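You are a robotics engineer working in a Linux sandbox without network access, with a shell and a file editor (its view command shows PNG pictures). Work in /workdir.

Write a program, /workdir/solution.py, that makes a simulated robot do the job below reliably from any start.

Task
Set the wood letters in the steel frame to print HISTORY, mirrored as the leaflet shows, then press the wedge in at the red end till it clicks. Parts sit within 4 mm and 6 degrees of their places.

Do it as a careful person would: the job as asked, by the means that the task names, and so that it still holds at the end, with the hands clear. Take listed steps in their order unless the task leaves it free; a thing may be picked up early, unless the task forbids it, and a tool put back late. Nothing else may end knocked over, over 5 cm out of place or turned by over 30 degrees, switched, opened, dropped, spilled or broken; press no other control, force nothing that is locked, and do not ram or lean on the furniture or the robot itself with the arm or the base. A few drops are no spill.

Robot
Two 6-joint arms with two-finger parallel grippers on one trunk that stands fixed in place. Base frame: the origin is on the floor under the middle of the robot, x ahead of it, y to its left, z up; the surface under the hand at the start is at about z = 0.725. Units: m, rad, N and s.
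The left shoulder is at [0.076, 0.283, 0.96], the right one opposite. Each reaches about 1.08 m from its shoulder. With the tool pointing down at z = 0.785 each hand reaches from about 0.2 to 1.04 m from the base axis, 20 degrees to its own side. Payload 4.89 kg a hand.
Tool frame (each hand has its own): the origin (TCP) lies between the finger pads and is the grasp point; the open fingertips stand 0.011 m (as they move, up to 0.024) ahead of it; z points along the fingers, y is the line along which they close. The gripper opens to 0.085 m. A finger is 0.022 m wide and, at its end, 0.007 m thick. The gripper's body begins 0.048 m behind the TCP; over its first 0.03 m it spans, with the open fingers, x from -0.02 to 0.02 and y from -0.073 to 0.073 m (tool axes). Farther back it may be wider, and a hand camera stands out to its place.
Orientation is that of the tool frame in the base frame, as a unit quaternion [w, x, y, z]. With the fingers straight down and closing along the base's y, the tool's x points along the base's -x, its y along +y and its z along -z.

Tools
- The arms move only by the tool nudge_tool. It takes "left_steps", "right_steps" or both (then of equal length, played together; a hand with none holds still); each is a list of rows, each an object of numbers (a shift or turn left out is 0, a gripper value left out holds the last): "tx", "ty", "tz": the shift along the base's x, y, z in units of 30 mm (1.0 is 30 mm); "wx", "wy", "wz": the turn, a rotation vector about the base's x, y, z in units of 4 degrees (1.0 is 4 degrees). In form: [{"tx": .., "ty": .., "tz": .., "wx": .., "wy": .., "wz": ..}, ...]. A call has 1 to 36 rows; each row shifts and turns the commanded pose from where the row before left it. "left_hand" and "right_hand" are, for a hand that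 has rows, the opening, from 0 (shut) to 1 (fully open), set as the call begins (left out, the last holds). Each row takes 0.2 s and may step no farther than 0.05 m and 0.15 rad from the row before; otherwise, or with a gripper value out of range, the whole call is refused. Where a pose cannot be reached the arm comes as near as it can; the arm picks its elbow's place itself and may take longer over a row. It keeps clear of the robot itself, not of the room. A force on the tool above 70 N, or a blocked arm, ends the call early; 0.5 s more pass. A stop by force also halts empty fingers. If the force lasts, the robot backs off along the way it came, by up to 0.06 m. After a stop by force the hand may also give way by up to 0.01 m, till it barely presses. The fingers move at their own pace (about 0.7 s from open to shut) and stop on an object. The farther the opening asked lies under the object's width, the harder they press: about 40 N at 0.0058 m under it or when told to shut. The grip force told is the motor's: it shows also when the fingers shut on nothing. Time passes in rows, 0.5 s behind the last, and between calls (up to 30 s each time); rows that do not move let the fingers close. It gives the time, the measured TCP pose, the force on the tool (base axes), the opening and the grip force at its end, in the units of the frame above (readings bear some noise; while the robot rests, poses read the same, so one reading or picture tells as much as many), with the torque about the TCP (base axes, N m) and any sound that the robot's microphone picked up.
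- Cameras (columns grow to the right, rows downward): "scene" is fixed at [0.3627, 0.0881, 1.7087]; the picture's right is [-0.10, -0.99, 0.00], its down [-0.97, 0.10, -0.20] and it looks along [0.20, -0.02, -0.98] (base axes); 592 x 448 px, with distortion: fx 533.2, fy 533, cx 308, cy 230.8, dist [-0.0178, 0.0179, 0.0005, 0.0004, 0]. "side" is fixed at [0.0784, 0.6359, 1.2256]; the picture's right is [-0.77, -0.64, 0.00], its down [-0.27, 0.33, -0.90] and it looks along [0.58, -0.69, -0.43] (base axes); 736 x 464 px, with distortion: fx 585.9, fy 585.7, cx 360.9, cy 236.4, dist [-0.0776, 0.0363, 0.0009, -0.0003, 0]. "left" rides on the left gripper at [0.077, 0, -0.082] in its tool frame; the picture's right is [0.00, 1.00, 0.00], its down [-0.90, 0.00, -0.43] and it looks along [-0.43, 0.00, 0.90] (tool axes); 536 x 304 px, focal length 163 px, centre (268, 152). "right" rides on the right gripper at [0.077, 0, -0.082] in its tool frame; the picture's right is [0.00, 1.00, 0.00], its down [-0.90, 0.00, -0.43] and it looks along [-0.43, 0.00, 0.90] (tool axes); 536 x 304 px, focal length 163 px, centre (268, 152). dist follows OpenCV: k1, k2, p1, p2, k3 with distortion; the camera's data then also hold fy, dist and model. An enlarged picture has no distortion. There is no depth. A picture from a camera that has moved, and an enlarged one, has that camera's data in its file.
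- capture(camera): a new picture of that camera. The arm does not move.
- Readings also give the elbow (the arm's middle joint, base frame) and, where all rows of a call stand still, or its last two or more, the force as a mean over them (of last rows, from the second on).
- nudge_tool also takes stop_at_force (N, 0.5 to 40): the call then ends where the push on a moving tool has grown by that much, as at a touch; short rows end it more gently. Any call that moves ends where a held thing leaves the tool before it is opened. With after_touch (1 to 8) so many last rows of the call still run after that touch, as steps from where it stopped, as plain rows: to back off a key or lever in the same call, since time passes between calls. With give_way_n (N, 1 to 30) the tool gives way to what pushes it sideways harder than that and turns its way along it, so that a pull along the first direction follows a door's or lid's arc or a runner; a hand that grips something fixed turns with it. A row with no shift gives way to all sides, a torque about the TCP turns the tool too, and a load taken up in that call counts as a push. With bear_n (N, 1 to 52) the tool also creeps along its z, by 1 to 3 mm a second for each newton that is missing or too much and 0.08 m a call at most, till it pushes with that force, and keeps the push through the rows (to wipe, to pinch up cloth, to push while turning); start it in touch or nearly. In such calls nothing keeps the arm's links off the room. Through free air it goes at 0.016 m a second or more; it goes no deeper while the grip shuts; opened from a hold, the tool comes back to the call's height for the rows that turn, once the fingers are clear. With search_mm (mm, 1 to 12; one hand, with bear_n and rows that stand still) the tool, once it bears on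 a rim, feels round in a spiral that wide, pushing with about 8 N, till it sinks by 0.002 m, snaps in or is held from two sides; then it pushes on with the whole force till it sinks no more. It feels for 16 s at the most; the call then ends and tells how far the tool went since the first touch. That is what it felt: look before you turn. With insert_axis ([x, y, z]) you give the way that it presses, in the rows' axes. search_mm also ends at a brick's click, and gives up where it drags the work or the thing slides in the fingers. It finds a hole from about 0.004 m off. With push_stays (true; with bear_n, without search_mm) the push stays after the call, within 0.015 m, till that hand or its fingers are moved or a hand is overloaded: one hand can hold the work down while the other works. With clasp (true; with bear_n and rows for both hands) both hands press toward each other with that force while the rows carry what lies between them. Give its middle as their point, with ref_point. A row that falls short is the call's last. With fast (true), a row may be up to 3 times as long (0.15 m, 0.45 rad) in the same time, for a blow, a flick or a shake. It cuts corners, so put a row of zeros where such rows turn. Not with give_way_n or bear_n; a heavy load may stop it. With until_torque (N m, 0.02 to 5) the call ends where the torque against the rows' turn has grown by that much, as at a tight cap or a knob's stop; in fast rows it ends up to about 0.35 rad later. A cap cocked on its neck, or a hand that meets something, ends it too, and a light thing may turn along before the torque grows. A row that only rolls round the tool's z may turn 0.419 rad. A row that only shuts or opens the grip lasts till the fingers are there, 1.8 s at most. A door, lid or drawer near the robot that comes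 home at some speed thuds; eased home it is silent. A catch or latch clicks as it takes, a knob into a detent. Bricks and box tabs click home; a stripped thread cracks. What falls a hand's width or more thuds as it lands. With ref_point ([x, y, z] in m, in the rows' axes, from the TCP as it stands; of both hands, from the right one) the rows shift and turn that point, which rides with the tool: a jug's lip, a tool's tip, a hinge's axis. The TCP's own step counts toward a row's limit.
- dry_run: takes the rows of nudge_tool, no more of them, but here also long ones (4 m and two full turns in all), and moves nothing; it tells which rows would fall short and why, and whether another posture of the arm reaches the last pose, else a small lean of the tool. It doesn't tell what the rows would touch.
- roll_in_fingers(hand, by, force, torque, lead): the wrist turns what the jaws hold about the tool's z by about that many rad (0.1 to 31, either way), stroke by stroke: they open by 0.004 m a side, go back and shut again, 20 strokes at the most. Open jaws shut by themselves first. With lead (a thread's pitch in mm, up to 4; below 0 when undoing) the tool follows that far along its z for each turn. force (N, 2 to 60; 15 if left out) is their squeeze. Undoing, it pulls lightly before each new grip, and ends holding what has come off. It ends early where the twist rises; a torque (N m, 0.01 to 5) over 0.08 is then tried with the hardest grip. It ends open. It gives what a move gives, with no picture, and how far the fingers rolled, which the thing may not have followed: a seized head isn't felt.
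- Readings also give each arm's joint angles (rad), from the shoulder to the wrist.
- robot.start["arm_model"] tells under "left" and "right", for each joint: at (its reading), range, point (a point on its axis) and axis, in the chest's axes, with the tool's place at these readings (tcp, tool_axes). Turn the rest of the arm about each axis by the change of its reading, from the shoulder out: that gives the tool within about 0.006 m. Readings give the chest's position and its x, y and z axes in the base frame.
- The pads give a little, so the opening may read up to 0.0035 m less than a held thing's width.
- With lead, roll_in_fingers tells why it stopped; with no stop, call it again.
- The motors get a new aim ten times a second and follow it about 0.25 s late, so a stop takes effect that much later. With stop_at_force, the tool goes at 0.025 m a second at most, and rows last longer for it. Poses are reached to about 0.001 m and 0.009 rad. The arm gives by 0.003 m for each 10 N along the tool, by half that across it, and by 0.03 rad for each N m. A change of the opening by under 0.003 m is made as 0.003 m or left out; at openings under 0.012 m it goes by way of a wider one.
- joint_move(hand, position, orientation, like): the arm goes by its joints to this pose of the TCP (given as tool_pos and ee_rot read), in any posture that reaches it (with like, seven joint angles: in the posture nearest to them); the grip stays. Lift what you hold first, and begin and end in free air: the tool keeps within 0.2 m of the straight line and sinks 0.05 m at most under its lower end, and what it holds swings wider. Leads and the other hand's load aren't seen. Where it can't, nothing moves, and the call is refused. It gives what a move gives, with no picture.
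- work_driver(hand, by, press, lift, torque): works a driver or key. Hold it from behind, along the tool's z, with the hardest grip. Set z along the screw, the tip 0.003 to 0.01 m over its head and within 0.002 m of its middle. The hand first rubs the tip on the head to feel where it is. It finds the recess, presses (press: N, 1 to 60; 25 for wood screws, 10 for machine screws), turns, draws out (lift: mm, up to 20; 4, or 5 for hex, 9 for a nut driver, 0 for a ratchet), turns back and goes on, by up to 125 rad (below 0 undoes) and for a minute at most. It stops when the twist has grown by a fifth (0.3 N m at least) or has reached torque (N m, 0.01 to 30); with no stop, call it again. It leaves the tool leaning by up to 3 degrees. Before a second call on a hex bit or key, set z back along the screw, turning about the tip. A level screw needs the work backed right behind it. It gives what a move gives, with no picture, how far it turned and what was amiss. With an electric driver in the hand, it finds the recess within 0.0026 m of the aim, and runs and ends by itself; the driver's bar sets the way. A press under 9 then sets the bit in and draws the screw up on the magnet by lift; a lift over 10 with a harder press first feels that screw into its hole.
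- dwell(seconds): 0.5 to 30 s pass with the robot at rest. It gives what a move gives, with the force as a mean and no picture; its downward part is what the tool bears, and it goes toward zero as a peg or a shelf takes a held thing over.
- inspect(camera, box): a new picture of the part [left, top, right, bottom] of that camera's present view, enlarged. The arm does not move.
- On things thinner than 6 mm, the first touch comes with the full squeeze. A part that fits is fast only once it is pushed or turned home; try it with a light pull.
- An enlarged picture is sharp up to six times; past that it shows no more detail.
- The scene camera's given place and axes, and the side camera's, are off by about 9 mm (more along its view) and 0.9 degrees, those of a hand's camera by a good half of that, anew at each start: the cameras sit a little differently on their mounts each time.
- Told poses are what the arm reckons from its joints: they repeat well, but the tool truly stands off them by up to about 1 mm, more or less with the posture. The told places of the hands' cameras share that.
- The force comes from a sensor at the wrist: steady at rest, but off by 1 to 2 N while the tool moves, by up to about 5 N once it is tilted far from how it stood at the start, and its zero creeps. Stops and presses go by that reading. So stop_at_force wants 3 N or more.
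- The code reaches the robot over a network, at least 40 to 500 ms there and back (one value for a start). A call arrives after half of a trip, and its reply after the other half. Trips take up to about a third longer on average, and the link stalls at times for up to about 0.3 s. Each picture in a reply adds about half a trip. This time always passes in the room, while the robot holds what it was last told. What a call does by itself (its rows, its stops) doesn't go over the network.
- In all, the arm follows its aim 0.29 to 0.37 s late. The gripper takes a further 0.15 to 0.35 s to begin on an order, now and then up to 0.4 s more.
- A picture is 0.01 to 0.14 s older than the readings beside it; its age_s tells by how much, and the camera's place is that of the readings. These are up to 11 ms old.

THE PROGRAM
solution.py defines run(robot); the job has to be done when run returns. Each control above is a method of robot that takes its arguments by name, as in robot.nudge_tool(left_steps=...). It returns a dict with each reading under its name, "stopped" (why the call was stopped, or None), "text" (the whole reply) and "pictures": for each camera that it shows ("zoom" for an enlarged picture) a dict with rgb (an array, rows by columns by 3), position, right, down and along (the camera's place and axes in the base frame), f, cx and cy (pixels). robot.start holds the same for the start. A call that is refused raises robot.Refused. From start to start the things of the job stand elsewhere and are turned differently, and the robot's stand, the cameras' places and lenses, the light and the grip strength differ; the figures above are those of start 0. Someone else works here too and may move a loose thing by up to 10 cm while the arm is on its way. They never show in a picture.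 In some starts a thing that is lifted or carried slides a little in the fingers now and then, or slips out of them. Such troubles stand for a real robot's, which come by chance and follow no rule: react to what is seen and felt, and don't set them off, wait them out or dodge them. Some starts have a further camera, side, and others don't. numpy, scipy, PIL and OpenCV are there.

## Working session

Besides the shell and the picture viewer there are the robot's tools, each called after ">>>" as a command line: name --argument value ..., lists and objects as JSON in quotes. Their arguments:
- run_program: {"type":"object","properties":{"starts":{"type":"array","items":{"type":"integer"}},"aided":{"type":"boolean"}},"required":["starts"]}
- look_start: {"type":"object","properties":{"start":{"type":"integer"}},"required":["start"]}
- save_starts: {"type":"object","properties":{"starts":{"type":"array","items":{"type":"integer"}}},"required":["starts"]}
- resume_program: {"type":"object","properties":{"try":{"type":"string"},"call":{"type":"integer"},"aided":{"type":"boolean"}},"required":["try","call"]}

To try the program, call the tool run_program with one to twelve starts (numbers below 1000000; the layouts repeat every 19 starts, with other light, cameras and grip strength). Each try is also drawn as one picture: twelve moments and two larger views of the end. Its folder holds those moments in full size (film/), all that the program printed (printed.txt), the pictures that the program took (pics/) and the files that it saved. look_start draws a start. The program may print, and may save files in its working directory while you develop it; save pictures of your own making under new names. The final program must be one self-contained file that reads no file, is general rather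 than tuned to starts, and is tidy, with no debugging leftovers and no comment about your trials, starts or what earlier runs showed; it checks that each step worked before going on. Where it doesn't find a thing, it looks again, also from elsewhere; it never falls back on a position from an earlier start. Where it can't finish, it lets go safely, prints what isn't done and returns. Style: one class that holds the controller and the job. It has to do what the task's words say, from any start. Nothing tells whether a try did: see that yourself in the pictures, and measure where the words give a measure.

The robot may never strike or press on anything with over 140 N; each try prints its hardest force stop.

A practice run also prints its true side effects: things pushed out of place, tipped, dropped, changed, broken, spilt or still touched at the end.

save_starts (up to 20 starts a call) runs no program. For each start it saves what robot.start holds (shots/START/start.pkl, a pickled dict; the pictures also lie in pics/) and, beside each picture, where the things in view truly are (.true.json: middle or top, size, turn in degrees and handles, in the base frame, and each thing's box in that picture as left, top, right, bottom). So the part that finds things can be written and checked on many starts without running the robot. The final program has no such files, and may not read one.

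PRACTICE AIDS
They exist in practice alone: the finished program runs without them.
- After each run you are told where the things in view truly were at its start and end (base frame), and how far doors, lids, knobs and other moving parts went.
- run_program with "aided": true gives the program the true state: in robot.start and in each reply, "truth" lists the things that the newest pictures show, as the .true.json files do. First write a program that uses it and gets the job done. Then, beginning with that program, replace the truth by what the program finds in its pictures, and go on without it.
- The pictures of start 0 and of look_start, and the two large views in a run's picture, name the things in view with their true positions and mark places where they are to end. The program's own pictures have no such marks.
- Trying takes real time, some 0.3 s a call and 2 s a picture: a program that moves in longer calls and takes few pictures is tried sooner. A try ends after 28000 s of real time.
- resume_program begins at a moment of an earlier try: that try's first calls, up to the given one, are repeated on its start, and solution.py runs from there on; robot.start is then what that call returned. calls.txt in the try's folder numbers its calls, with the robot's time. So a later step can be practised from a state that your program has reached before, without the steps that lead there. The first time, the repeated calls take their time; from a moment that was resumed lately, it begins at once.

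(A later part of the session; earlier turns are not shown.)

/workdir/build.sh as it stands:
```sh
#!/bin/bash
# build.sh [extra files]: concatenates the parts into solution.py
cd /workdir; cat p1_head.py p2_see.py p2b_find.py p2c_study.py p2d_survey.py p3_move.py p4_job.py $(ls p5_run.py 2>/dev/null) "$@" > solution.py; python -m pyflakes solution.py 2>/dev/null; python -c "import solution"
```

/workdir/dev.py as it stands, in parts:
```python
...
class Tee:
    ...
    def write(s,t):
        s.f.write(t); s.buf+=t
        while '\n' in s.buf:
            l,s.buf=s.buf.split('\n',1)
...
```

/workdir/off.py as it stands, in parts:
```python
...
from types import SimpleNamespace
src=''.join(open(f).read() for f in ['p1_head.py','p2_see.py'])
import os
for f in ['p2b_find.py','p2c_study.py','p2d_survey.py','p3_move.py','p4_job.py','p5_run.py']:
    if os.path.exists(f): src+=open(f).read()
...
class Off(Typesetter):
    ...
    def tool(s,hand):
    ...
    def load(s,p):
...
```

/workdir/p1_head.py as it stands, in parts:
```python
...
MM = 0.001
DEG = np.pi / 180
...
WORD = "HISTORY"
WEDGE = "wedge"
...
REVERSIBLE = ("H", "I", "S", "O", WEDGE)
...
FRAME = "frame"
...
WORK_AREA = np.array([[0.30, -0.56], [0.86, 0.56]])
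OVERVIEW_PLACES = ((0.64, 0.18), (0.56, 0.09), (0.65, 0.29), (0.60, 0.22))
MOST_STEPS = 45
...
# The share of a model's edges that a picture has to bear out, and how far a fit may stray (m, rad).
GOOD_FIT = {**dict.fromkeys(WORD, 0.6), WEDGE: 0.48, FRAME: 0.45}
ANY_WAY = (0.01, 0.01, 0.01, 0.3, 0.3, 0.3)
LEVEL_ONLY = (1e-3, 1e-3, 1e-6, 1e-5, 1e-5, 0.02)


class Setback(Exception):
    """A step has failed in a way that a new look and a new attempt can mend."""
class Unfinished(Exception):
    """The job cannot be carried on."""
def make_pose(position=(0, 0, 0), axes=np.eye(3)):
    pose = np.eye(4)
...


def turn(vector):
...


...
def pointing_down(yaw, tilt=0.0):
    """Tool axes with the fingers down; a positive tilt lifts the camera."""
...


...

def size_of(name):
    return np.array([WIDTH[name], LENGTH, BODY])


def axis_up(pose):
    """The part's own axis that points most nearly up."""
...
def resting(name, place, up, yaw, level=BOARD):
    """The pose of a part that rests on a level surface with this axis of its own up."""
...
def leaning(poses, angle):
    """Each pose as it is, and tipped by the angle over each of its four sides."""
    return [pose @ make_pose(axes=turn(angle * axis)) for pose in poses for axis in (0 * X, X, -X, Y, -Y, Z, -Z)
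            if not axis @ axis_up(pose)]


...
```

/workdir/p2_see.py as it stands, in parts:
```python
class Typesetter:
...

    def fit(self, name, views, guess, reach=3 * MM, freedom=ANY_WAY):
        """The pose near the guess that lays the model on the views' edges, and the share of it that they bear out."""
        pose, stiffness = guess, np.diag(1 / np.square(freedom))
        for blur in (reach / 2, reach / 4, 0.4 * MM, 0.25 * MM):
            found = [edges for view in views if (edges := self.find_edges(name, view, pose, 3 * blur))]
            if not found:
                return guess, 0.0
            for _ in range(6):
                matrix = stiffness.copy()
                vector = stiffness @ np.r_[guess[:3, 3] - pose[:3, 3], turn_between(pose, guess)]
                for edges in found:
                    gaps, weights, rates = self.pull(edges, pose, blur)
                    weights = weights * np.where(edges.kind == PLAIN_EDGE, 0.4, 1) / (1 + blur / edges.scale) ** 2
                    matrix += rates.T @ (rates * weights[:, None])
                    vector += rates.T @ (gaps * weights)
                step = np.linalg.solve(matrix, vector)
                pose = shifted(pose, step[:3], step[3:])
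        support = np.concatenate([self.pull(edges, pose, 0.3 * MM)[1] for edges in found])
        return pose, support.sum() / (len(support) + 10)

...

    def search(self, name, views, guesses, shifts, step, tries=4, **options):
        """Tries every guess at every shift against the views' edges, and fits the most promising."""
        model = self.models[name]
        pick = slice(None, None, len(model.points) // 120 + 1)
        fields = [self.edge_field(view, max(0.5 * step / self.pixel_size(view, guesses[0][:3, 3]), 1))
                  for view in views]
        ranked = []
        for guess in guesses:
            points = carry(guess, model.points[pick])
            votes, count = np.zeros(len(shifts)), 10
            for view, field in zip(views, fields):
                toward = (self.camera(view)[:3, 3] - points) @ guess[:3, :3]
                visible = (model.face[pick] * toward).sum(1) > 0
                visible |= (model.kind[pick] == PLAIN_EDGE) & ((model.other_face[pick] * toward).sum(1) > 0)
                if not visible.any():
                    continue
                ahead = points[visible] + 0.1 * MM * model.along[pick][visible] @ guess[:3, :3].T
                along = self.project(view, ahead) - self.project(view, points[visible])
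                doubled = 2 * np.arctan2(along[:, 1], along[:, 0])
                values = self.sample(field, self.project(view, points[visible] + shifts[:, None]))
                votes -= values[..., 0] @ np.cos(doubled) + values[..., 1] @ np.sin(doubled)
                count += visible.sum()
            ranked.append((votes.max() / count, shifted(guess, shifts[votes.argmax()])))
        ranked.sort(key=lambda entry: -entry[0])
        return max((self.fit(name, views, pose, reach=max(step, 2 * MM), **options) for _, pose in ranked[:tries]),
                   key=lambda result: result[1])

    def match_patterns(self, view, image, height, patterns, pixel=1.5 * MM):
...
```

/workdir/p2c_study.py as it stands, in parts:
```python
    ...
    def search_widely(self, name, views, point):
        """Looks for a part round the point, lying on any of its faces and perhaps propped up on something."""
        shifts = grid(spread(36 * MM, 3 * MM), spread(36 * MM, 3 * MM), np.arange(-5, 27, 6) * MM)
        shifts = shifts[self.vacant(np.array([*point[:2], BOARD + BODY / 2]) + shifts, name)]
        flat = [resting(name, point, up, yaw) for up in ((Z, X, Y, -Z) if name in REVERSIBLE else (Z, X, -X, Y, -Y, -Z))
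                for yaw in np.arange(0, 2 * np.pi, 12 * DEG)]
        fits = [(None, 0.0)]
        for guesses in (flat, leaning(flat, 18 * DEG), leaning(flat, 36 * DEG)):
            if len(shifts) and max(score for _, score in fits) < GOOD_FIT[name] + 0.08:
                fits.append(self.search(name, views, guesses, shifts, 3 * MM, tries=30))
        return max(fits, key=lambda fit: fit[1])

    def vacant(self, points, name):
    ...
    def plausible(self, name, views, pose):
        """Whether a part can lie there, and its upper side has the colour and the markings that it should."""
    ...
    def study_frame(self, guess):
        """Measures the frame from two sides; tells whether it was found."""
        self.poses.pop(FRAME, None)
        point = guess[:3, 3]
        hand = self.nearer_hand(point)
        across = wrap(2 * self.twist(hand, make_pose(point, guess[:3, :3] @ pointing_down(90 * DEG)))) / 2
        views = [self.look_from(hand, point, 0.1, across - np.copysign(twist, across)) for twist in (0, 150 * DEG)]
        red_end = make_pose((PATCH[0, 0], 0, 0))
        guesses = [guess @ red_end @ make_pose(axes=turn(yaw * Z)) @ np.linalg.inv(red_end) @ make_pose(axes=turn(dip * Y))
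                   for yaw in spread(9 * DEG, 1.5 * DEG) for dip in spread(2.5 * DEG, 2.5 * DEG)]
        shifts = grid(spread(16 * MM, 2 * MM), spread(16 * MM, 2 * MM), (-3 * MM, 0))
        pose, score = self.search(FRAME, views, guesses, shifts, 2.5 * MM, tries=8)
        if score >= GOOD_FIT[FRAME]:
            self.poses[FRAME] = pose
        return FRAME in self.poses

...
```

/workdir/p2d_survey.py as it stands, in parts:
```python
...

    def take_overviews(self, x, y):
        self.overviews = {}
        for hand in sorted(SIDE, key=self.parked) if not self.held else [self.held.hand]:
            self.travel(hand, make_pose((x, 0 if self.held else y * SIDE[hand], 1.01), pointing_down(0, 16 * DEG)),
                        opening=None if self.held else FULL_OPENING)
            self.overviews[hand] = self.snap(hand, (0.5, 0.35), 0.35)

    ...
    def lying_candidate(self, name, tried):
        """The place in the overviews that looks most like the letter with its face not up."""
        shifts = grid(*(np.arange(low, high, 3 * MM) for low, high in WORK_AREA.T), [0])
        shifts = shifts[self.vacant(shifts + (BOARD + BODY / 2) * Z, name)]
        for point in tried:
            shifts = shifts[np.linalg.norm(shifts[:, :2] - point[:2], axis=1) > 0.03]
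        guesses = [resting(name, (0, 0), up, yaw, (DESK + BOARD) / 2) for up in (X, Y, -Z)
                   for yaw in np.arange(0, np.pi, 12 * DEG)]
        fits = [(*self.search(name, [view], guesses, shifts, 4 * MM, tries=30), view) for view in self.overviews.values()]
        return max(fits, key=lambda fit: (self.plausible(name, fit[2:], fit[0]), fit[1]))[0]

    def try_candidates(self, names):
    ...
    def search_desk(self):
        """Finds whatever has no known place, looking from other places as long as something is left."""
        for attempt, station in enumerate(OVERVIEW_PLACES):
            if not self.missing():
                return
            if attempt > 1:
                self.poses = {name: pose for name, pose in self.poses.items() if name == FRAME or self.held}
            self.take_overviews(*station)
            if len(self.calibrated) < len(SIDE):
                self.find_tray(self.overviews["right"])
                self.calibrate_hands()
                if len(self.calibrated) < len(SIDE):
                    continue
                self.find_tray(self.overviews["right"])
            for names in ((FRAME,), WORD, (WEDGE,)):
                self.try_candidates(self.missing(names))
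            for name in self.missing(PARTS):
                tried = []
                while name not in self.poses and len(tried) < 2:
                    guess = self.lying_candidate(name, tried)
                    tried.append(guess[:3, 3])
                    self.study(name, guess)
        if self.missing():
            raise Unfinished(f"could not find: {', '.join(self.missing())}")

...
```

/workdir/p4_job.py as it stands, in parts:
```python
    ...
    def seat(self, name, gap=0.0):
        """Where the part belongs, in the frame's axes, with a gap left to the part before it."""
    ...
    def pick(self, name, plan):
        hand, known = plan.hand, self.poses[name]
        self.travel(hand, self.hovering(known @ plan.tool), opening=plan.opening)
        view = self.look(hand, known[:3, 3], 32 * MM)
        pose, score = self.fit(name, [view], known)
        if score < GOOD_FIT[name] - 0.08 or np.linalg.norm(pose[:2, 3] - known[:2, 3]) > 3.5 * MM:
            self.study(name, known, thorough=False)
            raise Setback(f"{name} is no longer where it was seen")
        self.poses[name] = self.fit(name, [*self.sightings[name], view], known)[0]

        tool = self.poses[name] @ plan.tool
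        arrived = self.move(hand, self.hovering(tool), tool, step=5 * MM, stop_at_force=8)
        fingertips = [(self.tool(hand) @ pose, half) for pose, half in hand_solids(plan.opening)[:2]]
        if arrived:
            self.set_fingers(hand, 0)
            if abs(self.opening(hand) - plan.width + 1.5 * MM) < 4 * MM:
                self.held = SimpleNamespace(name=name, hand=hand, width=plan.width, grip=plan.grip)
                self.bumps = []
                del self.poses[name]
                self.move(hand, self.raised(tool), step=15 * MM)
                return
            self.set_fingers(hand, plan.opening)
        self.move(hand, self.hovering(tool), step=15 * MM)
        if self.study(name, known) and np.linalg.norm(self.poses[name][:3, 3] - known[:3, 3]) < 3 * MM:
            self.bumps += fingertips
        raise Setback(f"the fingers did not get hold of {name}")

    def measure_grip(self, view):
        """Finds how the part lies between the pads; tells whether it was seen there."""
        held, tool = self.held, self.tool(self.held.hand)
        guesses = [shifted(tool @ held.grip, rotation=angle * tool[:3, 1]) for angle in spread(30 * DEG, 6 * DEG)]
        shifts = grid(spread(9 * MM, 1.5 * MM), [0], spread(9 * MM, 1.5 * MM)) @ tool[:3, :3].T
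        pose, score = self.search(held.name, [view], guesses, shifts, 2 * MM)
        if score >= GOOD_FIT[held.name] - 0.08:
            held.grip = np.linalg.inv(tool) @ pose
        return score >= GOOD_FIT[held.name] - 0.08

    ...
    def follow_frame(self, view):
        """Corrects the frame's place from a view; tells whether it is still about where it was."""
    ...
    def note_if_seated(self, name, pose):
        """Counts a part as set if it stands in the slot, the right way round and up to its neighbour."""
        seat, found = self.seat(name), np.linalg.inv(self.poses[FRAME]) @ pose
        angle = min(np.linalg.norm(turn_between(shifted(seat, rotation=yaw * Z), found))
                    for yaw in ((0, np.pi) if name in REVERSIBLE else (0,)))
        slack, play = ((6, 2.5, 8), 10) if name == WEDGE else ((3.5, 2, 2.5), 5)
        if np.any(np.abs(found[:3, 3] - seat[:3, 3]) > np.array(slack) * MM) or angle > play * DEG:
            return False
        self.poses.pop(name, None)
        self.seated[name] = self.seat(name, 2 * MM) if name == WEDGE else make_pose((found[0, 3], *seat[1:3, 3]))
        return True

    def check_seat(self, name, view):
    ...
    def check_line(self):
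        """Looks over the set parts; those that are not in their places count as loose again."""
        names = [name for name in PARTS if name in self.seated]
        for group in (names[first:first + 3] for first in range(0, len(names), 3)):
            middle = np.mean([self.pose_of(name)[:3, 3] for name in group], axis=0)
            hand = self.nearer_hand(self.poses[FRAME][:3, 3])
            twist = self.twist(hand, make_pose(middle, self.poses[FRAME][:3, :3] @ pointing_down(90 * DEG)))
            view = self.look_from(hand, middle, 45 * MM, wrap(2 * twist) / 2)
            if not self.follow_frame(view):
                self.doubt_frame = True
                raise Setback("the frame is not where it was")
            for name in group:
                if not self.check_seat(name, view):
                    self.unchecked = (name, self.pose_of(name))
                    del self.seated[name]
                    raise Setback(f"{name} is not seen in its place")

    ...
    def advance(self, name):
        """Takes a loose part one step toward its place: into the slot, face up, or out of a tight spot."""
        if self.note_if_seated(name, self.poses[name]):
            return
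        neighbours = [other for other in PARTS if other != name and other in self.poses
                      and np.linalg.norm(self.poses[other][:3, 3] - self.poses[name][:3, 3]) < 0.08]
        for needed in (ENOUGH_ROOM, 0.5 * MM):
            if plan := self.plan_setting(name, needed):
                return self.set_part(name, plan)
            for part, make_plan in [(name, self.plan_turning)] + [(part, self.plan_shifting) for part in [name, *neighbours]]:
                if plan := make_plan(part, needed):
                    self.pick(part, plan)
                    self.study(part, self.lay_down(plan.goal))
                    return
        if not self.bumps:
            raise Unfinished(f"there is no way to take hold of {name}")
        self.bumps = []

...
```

View /tmp/a.png

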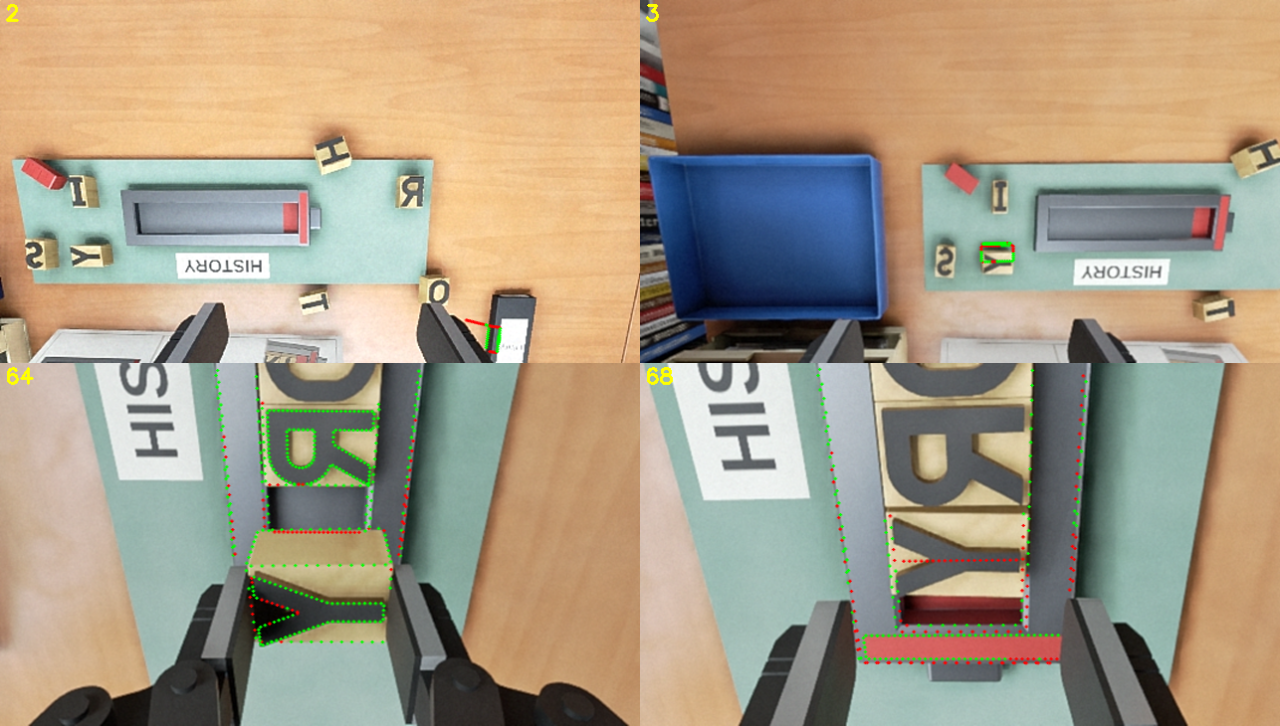

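```bash
cd /workdir
cat t7.py | head -30; python - <<'E'
import pickle,glob,json,numpy as np
exec(open('t7.py').read().split('if __name__')[0]) if False else None
for k in range(19):
    f=glob.glob(f'shots/{k}/**/*scene*.true.json',recursive=True)
    T=json.load(open(f[0]))
    if k==0: print(f, type(T), (T[0] if isinstance(T,list) else list(T.items())[:2]))
E
```

```text
from show import *
import json,glob
exec(open('p2d_survey.py').read().replace('\n    ','\n').replace('    # --','# --'))
Off.map_furniture=map_furniture; Off.candidates=candidates
def truth(k):
    T={}
    for f in glob.glob(f'shots/{k%19}/pics/*.true.json'):
        for t in json.load(open(f))['things']: T.setdefault(t['name'],t)
    return T
if __name__=='__main__':
  for s in (1,2,3,7,10,16,17,18):
    P=pickle.load(open(f'runs/010_start{s}/dev.pkl','rb'))[0]; o=Off(); V=[o.load(p) for p in P]; T=truth(s)
    o.wide_views=V[1::2]; o.overviews=V[::2]
    t=time.time(); o.map_furniture(); t1=time.time()
    L=o.furniture[0][0]@np.linalg.inv(box((-0.2, -0.6, -0.4), (0.32, 0.6, 0))[0])
    print(s,'leaf',desc(L)[:34],[ (np.round((p[:2,3]-h[:2])*1000),np.round((p[:2,3]+h[:2])*1000)) for p,h in o.furniture[1:2]],round(t1-t,1))
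    C=o.candidates(PARTS); print('  t',round(time.time()-t1,1),end=' ')
    for n in PARTS:
        t=T[tname(n)]; good=[];bad=[]
        for sc,m,p in C:
            if m!=n or not o.vacant(p[None,:3,3],n)[0]: continue
            dy=wrap((np.arctan2(p[1,0],p[0,0])-t['yaw']*DEG)*(2 if n in REVERSIBLE else 1))
            (good if np.linalg.norm(p[:2,3]-t['centre'][:2])<.025 and abs(dy)<.5 else bad).append(sc)
        print(f"{n[0]} {max(good,default=0):.2f}/{max(bad,default=0):.2f}",end='  ')
    print()
['shots/0/pics/000_scene.true.json'] <class 'dict'> [('time_s', 0.0), ('things', [{'name': 'steel type frame', 'centre': [0.602, 0.05, 0.738], 'size': [0.263, 0.073, 0.014], 'yaw': -90.0, 'tilt': 0, 'foot_top_z': [0.731, 0.745], 'box': [247, 185, 388, 235]}, {'name': 'wood letter h', 'centre': [0.522, 0.195, 0.742], 'size': [0.032, 0.04, 0.023], 'yaw': -160.0, 'tilt': 17, 'foot_top_z': [0.725, 0.76], 'box': [229, 245, 256, 271]}, {'name': 'wood letter i', 'centre': [0.568, -0.13, 0.743], 'size': [0.018, 0.04, 0.023], 'yaw': -90.0, 'tilt': 0, 'foot_top_z': [0.731, 0.754], 'box': [406, 207, 420, 231]}, {'name': 'wood letter s', 'centre': [0.65, -0.2, 0.743], 'size': [0.024, 0.04, 0.023], 'yaw': -95.0, 'tilt': 0, 'foot_top_z': [0.731, 0.754], 'box': [435, 163, 451, 186]}, {'name': 'wood letter t', 'centre': [0.72, 0.172, 0.737], 'size': [0.026, 0.04, 0.023], 'yaw': 13.0, 'tilt': 0, 'foot_top_z': [0.725, 0.748], 'box': [236, 147, 261, 168]}, {'name': 'wood letter o', 'centre': [0.702, 0.34, 0.74], 'size': [0.034, 0.04, 0.023], 'yaw': 90.0, 'tilt': 15, 'foot_top_z': [0.725, 0.756], 'box': [151, 161, 173, 185]}, {'name': 'wood letter r', 'centre': [0.568, 0.297, 0.743], 'size': [0.03, 0.04, 0.023], 'yaw': 90.0, 'tilt': 0, 'foot_top_z': [0.731, 0.754], 'box': [177, 227, 196, 251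]}, {'name': 'wood letter y', 'centre': [0.652, -0.132, 0.743], 'size': [0.028, 0.04, 0.023], 'yaw': 180.0, 'tilt': 0, 'foot_top_z': [0.731, 0.754], 'box': [396, 167, 421, 186]}, {'name': 'red locking wedge', 'centre': [0.545, -0.178, 0.741], 'size': [0.02, 0.04, 0.02], 'yaw': -36.0, 'tilt': 0, 'foot_top_z': [0.731, 0.751], 'box': [427, 217, 453, 238]}, {'name': 'blue folder', 'centre': [0.915, -0.389, 0.986], 'size': [0.21, 0.297, 0.013], 'yaw': -89.0, 'tilt': 0, 'foot_top_z': [0.979, 0.993], 'box': [515, -5, 618, 51]}, {'name': 'stack of papers', 'centre': [0.915, -0.386, 0.973], 'size': [0.21, 0.297, 0.013], 'yaw': -90.0, 'tilt': 0, 'foot_top_z': [0.966, 0.979], 'box': [508, -5, 555, 56]}, {'name': 'black folder', 'centre': [0.917, -0.384, 0.96], 'size': [0.21, 0.297, 0.013], 'yaw': -90.0, 'tilt': 0, 'foot_top_z': [0.953, 0.966], 'box': [504, -5, 553, 59]}, {'name': 'stack of papers', 'centre': [0.915, -0.386, 0.947], 'size': [0.21, 0.297, 0.013], 'yaw': -91.0, 'tilt': 0, 'foot_top_z': [0.94, 0.953], 'box': [506, 36, 552, 62]}, {'name': 'black folder', 'centre': [0.915, -0.385, 0.933], 'size': [0.21, 0.297, 0.013], 'yaw': -91.0, 'tilt': 0, 'foot_top_z': [0.927, 0.94], 'box': [495, -5, 553, 67]}, {'name': 'in tray', 'centre': [0.62, -0.412, 0.747], 'size': [0.26, 0.2, 0.045], 'yaw': -90.0, 'tilt': 0, 'foot_top_z': [0.725, 0.77], 'box': [477, 120, 619, 238]}, {'name': 'stack of papers', 'centre': [0.913, -0.387, 0.885], 'size': [0.21, 0.297, 0.011], 'yaw': -90.0, 'tilt': 0, 'foot_top_z': [0.88, 0.891], 'box': [500, 75, 550, 82]}])]
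```

```bash
cd /workdir && cat > tr.py <<'E'
import json,glob
def truth(k):
    T={}
    for f in glob.glob(f'shots/{k%19}/pics/*.true.json'):
        for t in json.load(open(f))['things']: T.setdefault(t['name'],t)
    return T
E
python - <<'E'
from tr import *
import numpy as np
for k in range(19):
    T=truth(k); P=np.array([t['centre'] for n,t in T.items() if n.startswith(('wood letter','red lock'))]); f=T['steel type frame']
    print(k,len(P),'x',P[:,0].min(),P[:,0].max(),'y',P[:,1].min(),P[:,1].max(),'frame',f['centre'][:2],f['yaw'],f['tilt'],'tilts',[t['tilt'] for n,t in T.items() if n.startswith(('wood letter','red lock')) and t['tilt']])
E
```

```text
0 8 x 0.522 0.72 y -0.2 0.34 frame [0.602, 0.05] -90.0 0 tilts [17, 15]
1 8 x 0.504 0.633 y -0.2 0.328 frame [0.552, 0.05] -90.0 0 tilts []
2 8 x 0.487 0.661 y -0.25 0.248 frame [0.551, 0.014] 19.0 0 tilts []
3 8 x 0.518 0.657 y -0.25 0.291 frame [0.539, -0.004] -101.0 0 tilts [10, 10]
4 8 x 0.546 0.729 y -0.233 0.294 frame [0.606, 0.098] 177.0 0 tilts [19]
5 8 x 0.467 0.644 y -0.306 0.196 frame [0.552, -0.05] -90.0 0 tilts [11]
6 8 x 0.49 0.63 y -0.286 0.275 frame [0.516, 0.049] 21.0 0 tilts [15]
7 8 x 0.517 0.68 y -0.255 0.269 frame [0.518, 0.017] -139.0 0 tilts []
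8 8 x 0.47 0.661 y -0.29 0.285 frame [0.535, 0.032] 144.0 0 tilts [13, 13, 13]
9 8 x 0.465 0.641 y -0.25 0.276 frame [0.552, 0.0] -90.0 0 tilts [12]
10 8 x 0.471 0.623 y -0.25 0.247 frame [0.552, 0.0] -90.0 0 tilts [16]
11 8 x 0.468 0.673 y -0.25 0.278 frame [0.524, -0.012] -176.0 0 tilts [14]
12 8 x 0.476 0.634 y -0.257 0.244 frame [0.548, -0.003] -89.0 0 tilts []
13 8 x 0.516 0.729 y -0.25 0.272 frame [0.607, 0.054] -16.0 0 tilts [13]
14 8 x 0.548 0.717 y -0.3 0.212 frame [0.602, -0.05] -90.0 0 tilts []
15 8 x 0.533 0.666 y -0.35 0.19 frame [0.567, -0.089] -10.0 0 tilts [12, 16]
16 8 x 0.518 0.663 y -0.25 0.246 frame [0.561, -0.031] -162.0 0 tilts [9]
17 8 x 0.459 0.661 y -0.25 0.247 frame [0.552, 0.0] -90.0 0 tilts [12, 90, 10]
18 8 x 0.477 0.677 y -0.305 0.247 frame [0.507, 0.049] 2.0 0 tilts [90]
```

```bash
cd /workdir && python - <<'E'
import re
def sub(f,a,b,n=1):
    s=open(f).read(); assert s.count(a)>=1,(f,a); assert n!=1 or s.count(a)==1,(f,a,s.count(a)); open(f,'w').write(s.replace(a,b))
sub('p1_head.py','OVERVIEW_PLACES = ((0.64, 0.18), (0.56, 0.09), (0.65, 0.29), (0.60, 0.22))',
 'OVERVIEWS = ((0.64, 0.18, 8 * DEG), (0.55, 0.09, 16 * DEG), (0.66, 0.29, 4 * DEG), (0.58, 0.24, 12 * DEG))  # x, y, tilt')
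sub('p1_head.py','''GOOD_FIT = {**dict.fromkeys(WORD, 0.6), WEDGE: 0.48, FRAME: 0.45}
ANY_WAY = (0.01, 0.01, 0.01, 0.3, 0.3, 0.3)
LEVEL_ONLY = (1e-3, 1e-3, 1e-6, 1e-5, 1e-5, 0.02)
''','''GOOD_FIT = {**dict.fromkeys(WORD, 0.6), WEDGE: 0.48, FRAME: 0.45}
FAIR_FIT = {name: share - 0.08 for name, share in GOOD_FIT.items()}     # enough where the thing is expected
ANY_WAY = (0.01, 0.01, 0.01, 0.3, 0.3, 0.3)
LEVEL_ONLY = (1e-3, 1e-3, 1e-6, 1e-5, 1e-5, 0.02)
BETWEEN_PADS = (0.01, 0.01, 0.01, 1e-5, 0.3, 1e-5)
''')
sub('p2_see.py','''    def fit(self, name, views, guess, reach=3 * MM, freedom=ANY_WAY):
        """The pose near the guess that lays the model on the views' edges, and the share of it that they bear out."""
        pose, stiffness = guess, np.diag(1 / np.square(freedom))
''','''    def fit(self, name, views, guess, reach=3 * MM, freedom=ANY_WAY, axes=np.eye(3)):
        """The pose near the guess that lays the model on the views' edges, and the share of it that they bear out."""
        root = np.kron(np.eye(2), axes) / freedom
        pose, stiffness = guess, root @ root.T
''')
sub('p2_see.py','''    def search(self, name, views, guesses, shifts, step, tries=4, **options):
        """Tries every guess at every shift against the views' edges, and fits the most promising."""''',
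'''    def search(self, name, views, guesses, shifts, step, tries=4, wary=False, **options):
        """Tries every guess at every shift against the views' edges, and fits the most promising.

        A wary search gives no credit to a pose that is not plausible.
        """''')
sub('p2_see.py','''        return max((self.fit(name, views, pose, reach=max(step, 2 * MM), **options) for _, pose in ranked[:tries]),
                   key=lambda result: result[1])
''','''        fits = [self.fit(name, views, pose, reach=max(step, 2 * MM), **options) for _, pose in ranked[:tries]]
        return best_fit((pose, 0.0 if wary and not self.plausible(name, views, pose) else score) for pose, score in fits)
''')
sub('p1_head.py','''def size_of(name):''','''def best_fit(fits):
    return max(fits, key=lambda fit: fit[1])


def size_of(name):''')
sub('p2c_study.py','''        flat = [resting(name, point, up, yaw) for up in ((Z, X, Y, -Z) if name in REVERSIBLE else (Z, X, -X, Y, -Y, -Z))
                for yaw in np.arange(0, 2 * np.pi, 12 * DEG)]
        fits = [(None, 0.0)]
        for guesses in (flat, leaning(flat, 18 * DEG), leaning(flat, 36 * DEG)):
            if len(shifts) and max(score for _, score in fits) < GOOD_FIT[name] + 0.08:
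                fits.append(self.search(name, views, guesses, shifts, 3 * MM, tries=30))
        return max(fits, key=lambda fit: fit[1])
''','''        yaws = np.arange(0, 2 * np.pi, 12 * DEG)
        others = (X, Y, -Z) if name in REVERSIBLE else (X, -X, Y, -Y, -Z)
        groups = [[resting(name, point, up, yaw) for up in ups for yaw in yaws] for ups in ([Z], others)]
        fits = [(None, 0.0)]
        for angle in (0, 18 * DEG, 36 * DEG):
            if len(shifts) and best_fit(fits)[1] < GOOD_FIT[name] + 0.08:
                fits += [self.search(name, views, leaning(group, angle), shifts, 3 * MM, tries=20, wary=True)
                         for group in groups]
        return best_fit(fits)
''')
sub('p1_head.py','''    return [pose @ make_pose(axes=turn(angle * axis)) for pose in poses for axis in (0 * X, X, -X, Y, -Y, Z, -Z)
            if not axis @ axis_up(pose)]
''','''    axes = (0 * X, X, -X, Y, -Y, Z, -Z) if angle else (0 * X,)
    return [pose @ make_pose(axes=turn(angle * axis)) for pose in poses for axis in axes if not axis @ axis_up(pose)]
''')
sub('p2d_survey.py','def take_overviews(self, x, y):','def take_overviews(self, x, y, tilt):')
sub('p2d_survey.py','pointing_down(0, 16 * DEG)),','pointing_down(0, tilt)),')
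sub('p2d_survey.py','enumerate(OVERVIEW_PLACES)','enumerate(OVERVIEWS)')
sub('p2d_survey.py','''        fits = [(*self.search(name, [view], guesses, shifts, 4 * MM, tries=30), view) for view in self.overviews.values()]
        return max(fits, key=lambda fit: (self.plausible(name, fit[2:], fit[0]), fit[1]))[0]
''','''        return best_fit(self.search(name, [view], guesses, shifts, 4 * MM, tries=30, wary=True)
                        for view in self.overviews.values())[0]
''')
sub('p4_job.py','GOOD_FIT[name] - 0.08','FAIR_FIT[name]',0)
sub('p4_job.py','GOOD_FIT[held.name] - 0.08','FAIR_FIT[held.name]',0)
sub('p4_job.py','self.search(held.name, [view], guesses, shifts, 2 * MM)','self.search(held.name, [view], guesses, shifts, 2 * MM, freedom=BETWEEN_PADS, axes=tool[:3, :3])')
sub('p4_job.py','''        if score >= GOOD_FIT[FRAME]:
            self.poses[FRAME] = pose
        return score >= GOOD_FIT[FRAME]''','''        if score >= FAIR_FIT[FRAME]:
            self.poses[FRAME] = pose
        return score >= FAIR_FIT[FRAME]''')
sub('p4_job.py','''        slack, play = ((6, 2.5, 8), 10) if name == WEDGE else ((3.5, 2, 2.5), 5)
        if np.any(np.abs(found[:3, 3] - seat[:3, 3]) > np.array(slack) * MM) or angle > play * DEG:
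''','''        along, across, height = found[:3, 3] - seat[:3, 3]
        slack, play = ((6, 4, 8), 10) if name == WEDGE else ((3.5, 2.5, 3), 5)
        if np.any(np.array([abs(along), abs(across), height]) > np.array(slack) * MM) or angle > play * DEG:
''')
E
sed -n '/def set_part/,/def check_line/p' p4_job.py
```

```text
    def set_part(self, name, plan):
        self.pick(name, plan)
        left_at = self.insert()
        if left_at is None:
            self.study(name, self.lay_down())
            raise Setback(f"{name} did not go into the slot")
        view = self.look(plan.hand, left_at[:3, 3], 55 * MM)
        self.doubt_frame = not self.follow_frame(view)
        if self.doubt_frame or not self.check_seat(name, view):
            self.unchecked = (name, left_at)
            raise Setback(f"{name} is not seen in its place")

    def check_line(self):
```

```bash
cd /workdir && cat > ed.py <<'E'
def sub(f,a,b,n=1):
    s=open(f).read(); assert s.count(a)>=1,(f,a); assert n!=1 or s.count(a)==1,(f,a,s.count(a)); open(f,'w').write(s.replace(a,b))
E
python - <<'E'
from ed import sub
sub('p4_job.py','''        self.doubt_frame = not self.follow_frame(view)
        if self.doubt_frame or not self.check_seat(name, view):
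            self.unchecked = (name, left_at)
''','''        if not self.check_seat(name, view):
            self.unchecked, self.doubt_frame = (name, left_at), not self.follow_frame(view)
''')
sub('p4_job.py','''            return
        neighbours = [''','''            return
        if self.clicked:
            raise Unfinished(f"the line is locked, but {name} is not seen in its place")
        neighbours = [''')
E
./build.sh dev.py
```

```text
(no output)
```

>>> run_program --starts '[36,37,21,26]'

```text
start 36: the program ran to its end; ended at 829 s after 198 calls; force stops 0; side effects: none; picture: runs/012_start36/film.png
truly, at the start (base frame, m): steel type frame middle [0.552, 0.0, 0.738], turned -90.0 degrees; wood letter h middle [0.465, 0.18, 0.741], turned 155.0 degrees; wood letter i middle [0.459, -0.153, 0.734], turned -169.0 degrees; wood letter s middle [0.6, -0.25, 0.743], turned -95.0 degrees; wood letter t middle [0.661, 0.17, 0.74], turned 143.0 degrees; wood letter o middle [0.6, 0.246, 0.743], turned 0.0 degrees; wood letter r middle [0.518, 0.247, 0.743], turned 90.0 degrees; wood letter y middle [0.602, -0.182, 0.743], turned 180.0 degrees; red locking wedge middle [0.533, -0.213, 0.741], turned 93.0 degrees; wood type leaflet middle [0.811, -0.072, 0.858], turned -92.0 degrees; stack of papers middle [0.865, -0.436, 0.973], turned -90.0 degrees; blue folder middle [0.865, -0.439, 0.986], turned -89.0 degrees; black folder middle [0.867, -0.434, 0.96], turned -90.0 degrees; stack of papers middle [0.865, -0.436, 0.947], turned -91.0 degrees; black folder middle [0.865, -0.435, 0.933], turned -91.0 degrees; stack of papers middle [0.863, -0.437, 0.885], turned -90.0 degrees
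truly, at the end (base frame, m): steel type frame middle [0.552, 0.0, 0.738], turned -90.0 degrees; wood letter h middle [0.465, 0.18, 0.741], turned 155.0 degrees; wood letter i middle [0.459, -0.153, 0.734], turned -169.0 degrees; wood letter s middle [0.6, -0.25, 0.743], turned -95.0 degrees; wood letter t middle [0.661, 0.17, 0.74], turned 143.0 degrees; wood letter o middle [0.6, 0.246, 0.743], turned 0.0 degrees; wood letter r middle [0.518, 0.247, 0.743], turned 90.0 degrees; wood letter y middle [0.602, -0.182, 0.743], turned 180.0 degrees; red locking wedge middle [0.533, -0.213, 0.741], turned 93.0 degrees; in tray middle [0.57, -0.462, 0.747], turned -90.0 degrees; computer mouse middle [0.415, 0.745, 0.746], turned -40.0 degrees; mouse mat middle [0.4, 0.735, 0.726], turned -58.0 degrees; pocket diary middle [0.727, 0.376, 0.733], turned -75.0 degrees
truly, parts that move: disc player play key slides from 0 (shut) to 2 (open) mm: -0 at the start, -0 to -0 on the way, -0 at the end; disc player lid turns from 0 (shut) to 75 (open) degrees: -0 at the start, -0 to -0 on the way, -0 at the end
Stopped: could not find: I. Not done: H is not set, I is not set, S is not set, T is not set, O is not set, R is not set, Y is not set, wedge is not set, the wedge is not locked.
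SUM cpu 542

start 37: the program ran to its end; ended at 881 s after 426 calls; force stops 1, the hardest at 70 N; side effects: none; picture: runs/012_start37/film.png
truly, at the start (base frame, m): steel type frame middle [0.507, 0.049, 0.738], turned 2.0 degrees; wood letter h middle [0.564, 0.174, 0.743], turned -4.0 degrees; wood letter i middle [0.518, -0.18, 0.743], turned -90.0 degrees; wood letter s middle [0.6, -0.25, 0.743], turned -95.0 degrees; wood letter t middle [0.677, 0.145, 0.737], turned 68.0 degrees; wood letter o middle [0.6, 0.246, 0.743], turned 0.0 degrees; wood letter r middle [0.518, 0.247, 0.743], turned 90.0 degrees; wood letter y middle [0.602, -0.182, 0.743], turned 180.0 degrees; red locking wedge middle [0.477, -0.305, 0.735], turned -105.0 degrees; blue folder middle [0.865, -0.439, 0.986], turned -89.0 degrees; stack of papers middle [0.865, -0.436, 0.973], turned -90.0 degrees; black folder middle [0.867, -0.434, 0.96], turned -90.0 degrees; stack of papers middle [0.865, -0.436, 0.947], turned -91.0 degrees; black folder middle [0.865, -0.435, 0.933], turned -91.0 degrees; stack of papers middle [0.863, -0.437, 0.885], turned -90.0 degrees; stack of papers middle [0.866, -0.438, 0.875], turned -91.0 degrees
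truly, at the end (base frame, m): steel type frame middle [0.512, 0.046, 0.738], turned 2.0 degrees; wood letter h middle [0.611, 0.049, 0.747], turned 2.0 degrees; wood letter i middle [0.586, 0.049, 0.747], turned -178.0 degrees; wood letter s middle [0.565, 0.048, 0.747], turned -178.0 degrees; wood letter t middle [0.54, 0.047, 0.747], turned 2.0 degrees; wood letter o middle [0.51, 0.046, 0.747], turned 2.0 degrees; wood letter r middle [0.478, 0.044, 0.747], turned 2.0 degrees; wood letter y middle [0.449, 0.043, 0.747], turned 2.0 degrees; red locking wedge middle [0.423, 0.042, 0.745], turned -177.0 degrees; in tray middle [0.57, -0.462, 0.747], turned -90.0 degrees; computer mouse middle [0.415, 0.745, 0.746], turned -40.0 degrees; mouse mat middle [0.4, 0.735, 0.726], turned -58.0 degrees; pocket diary middle [0.72, 0.374, 0.733], turned -81.0 degrees
truly, parts that move: disc player play key slides from 0 (shut) to 2 (open) mm: -0 at the start, -0 to -0 on the way, -0 at the end; disc player lid turns from 0 (shut) to 75 (open) degrees: -0 at the start, -0 to -0 on the way, -0 at the end
Trying again: the wedge did not click.
Trying again: the wedge did not click.
Trying again: the wedge did not click.
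Trying again: the wedge did not click.
Trying again: the wedge did not click.
HISTORY is set and the wedge has clicked home.
SUM cpu 72

start 21: the program ran to its end; ended at 441 s after 207 calls; force stops 0; side effects: none; picture: runs/012_start21/film.png
truly, at the start (base frame, m): steel type frame middle [0.551, 0.014, 0.738], turned 19.0 degrees; wood letter h middle [0.487, 0.184, 0.743], turned 103.0 degrees; wood letter i middle [0.55, -0.103, 0.743], turned -104.0 degrees; wood letter s middle [0.6, -0.25, 0.743], turned -95.0 degrees; wood letter t middle [0.661, 0.15, 0.737], turned -6.0 degrees; wood letter o middle [0.633, 0.248, 0.743], turned -42.0 degrees; wood letter r middle [0.538, 0.244, 0.743], turned 8.0 degrees; wood letter y middle [0.602, -0.182, 0.743], turned 180.0 degrees; red locking wedge middle [0.54, -0.24, 0.741], turned -34.0 degrees; pocket diary middle [0.703, 0.424, 0.733], turned -79.0 degrees; disc player play key middle [0.881, 0.235, 0.765], slid to -0.0 (shut 0.0, open 0.002); wood type board middle [0.56, 0.0, 0.728], turned -90.0 degrees; folded glasses middle [0.93, 0.355, 0.787], turned -60.0 degrees; wood type leaflet middle [0.829, -0.037, 0.858], turned -91.0 degrees; disc player lid middle [0.933, 0.355, 0.76], turned to -0.0 degrees (shut 0.0, open 75.0); disc player middle [0.938, 0.315, 0.744], turned -88.0 degrees
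truly, at the end (base frame, m): steel type frame middle [0.553, 0.013, 0.738], turned 20.0 degrees; wood letter h middle [0.646, 0.047, 0.747], turned -160.0 degrees; wood letter i middle [0.623, 0.039, 0.747], turned -160.0 degrees; wood letter s middle [0.603, 0.032, 0.747], turned -160.0 degrees; wood letter t middle [0.58, 0.023, 0.747], turned 20.0 degrees; wood letter o middle [0.552, 0.013, 0.747], turned 20.0 degrees; wood letter r middle [0.522, 0.002, 0.747], turned 20.0 degrees; wood letter y middle [0.494, -0.008, 0.747], turned 20.0 degrees; red locking wedge middle [0.469, -0.017, 0.745], turned 20.0 degrees; in tray middle [0.57, -0.462, 0.747], turned -90.0 degrees; computer mouse middle [0.415, 0.745, 0.746], turned -40.0 degrees; mouse mat middle [0.4, 0.735, 0.726], turned -58.0 degrees; pocket diary middle [0.703, 0.424, 0.733], turned -79.0 degrees
truly, parts that move: disc player play key slides from 0 (shut) to 2 (open) mm: -0 at the start, -0 to -0 on the way, -0 at the end; disc player lid turns from 0 (shut) to 75 (open) degrees: -0 at the start, -0 to -0 on the way, -0 at the end
Trying again: the wedge did not click.
HISTORY is set and the wedge has clicked home.
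SUM cpu 34

start 26: the program ran to its end; ended at 363 s after 198 calls; force stops 0; side effects: none; picture: runs/012_start26/film.png
truly, at the start (base frame, m): steel type frame middle [0.518, 0.017, 0.738], turned -139.0 degrees; wood letter h middle [0.517, 0.196, 0.743], turned 177.0 degrees; wood letter i middle [0.539, -0.211, 0.743], turned 87.0 degrees; wood letter s middle [0.6, -0.25, 0.743], turned -95.0 degrees; wood letter t middle [0.68, 0.168, 0.737], turned 179.0 degrees; wood letter o middle [0.632, 0.269, 0.743], turned -81.0 degrees; wood letter r middle [0.518, 0.247, 0.743], turned 90.0 degrees; wood letter y middle [0.602, -0.182, 0.743], turned 180.0 degrees; red locking wedge middle [0.536, -0.255, 0.741], turned -19.0 degrees; wood type board middle [0.56, 0.0, 0.728], turned -90.0 degrees; pocket diary middle [0.718, 0.405, 0.733], turned -81.0 degrees; disc player play key middle [0.881, 0.235, 0.765], slid to -0.0 (shut 0.0, open 0.002); wood type leaflet middle [0.821, -0.076, 0.858], turned -91.0 degrees; in tray middle [0.57, -0.462, 0.747], turned -90.0 degrees; folded glasses middle [0.93, 0.355, 0.787], turned -60.0 degrees; disc player lid middle [0.933, 0.355, 0.76], turned to -0.0 degrees (shut 0.0, open 75.0)
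truly, at the end (base frame, m): steel type frame middle [0.518, 0.017, 0.738], turned -139.0 degrees; wood letter h middle [0.444, -0.049, 0.747], turned -139.0 degrees; wood letter i middle [0.463, -0.033, 0.747], turned 41.0 degrees; wood letter s middle [0.478, -0.018, 0.747], turned -139.0 degrees; wood letter t middle [0.497, -0.002, 0.747], turned -139.0 degrees; wood letter o middle [0.519, 0.018, 0.747], turned -139.0 degrees; wood letter r middle [0.543, 0.039, 0.747], turned -139.0 degrees; wood letter y middle [0.565, 0.058, 0.747], turned -138.0 degrees; red locking wedge middle [0.585, 0.076, 0.745], turned 41.0 degrees; in tray middle [0.57, -0.462, 0.747], turned -90.0 degrees; computer mouse middle [0.415, 0.745, 0.746], turned -40.0 degrees; mouse mat middle [0.4, 0.735, 0.726], turned -58.0 degrees; pocket diary middle [0.718, 0.405, 0.733], turned -81.0 degrees
truly, parts that move: disc player play key slides from 0 (shut) to 2 (open) mm: -0 at the start, -0 to -0 on the way, -0 at the end; disc player lid turns from 0 (shut) to 75 (open) degrees: -0 at the start, -0 to -0 on the way, -0 at the end
HISTORY is set and the wedge has clicked home.
SUM cpu 31
```

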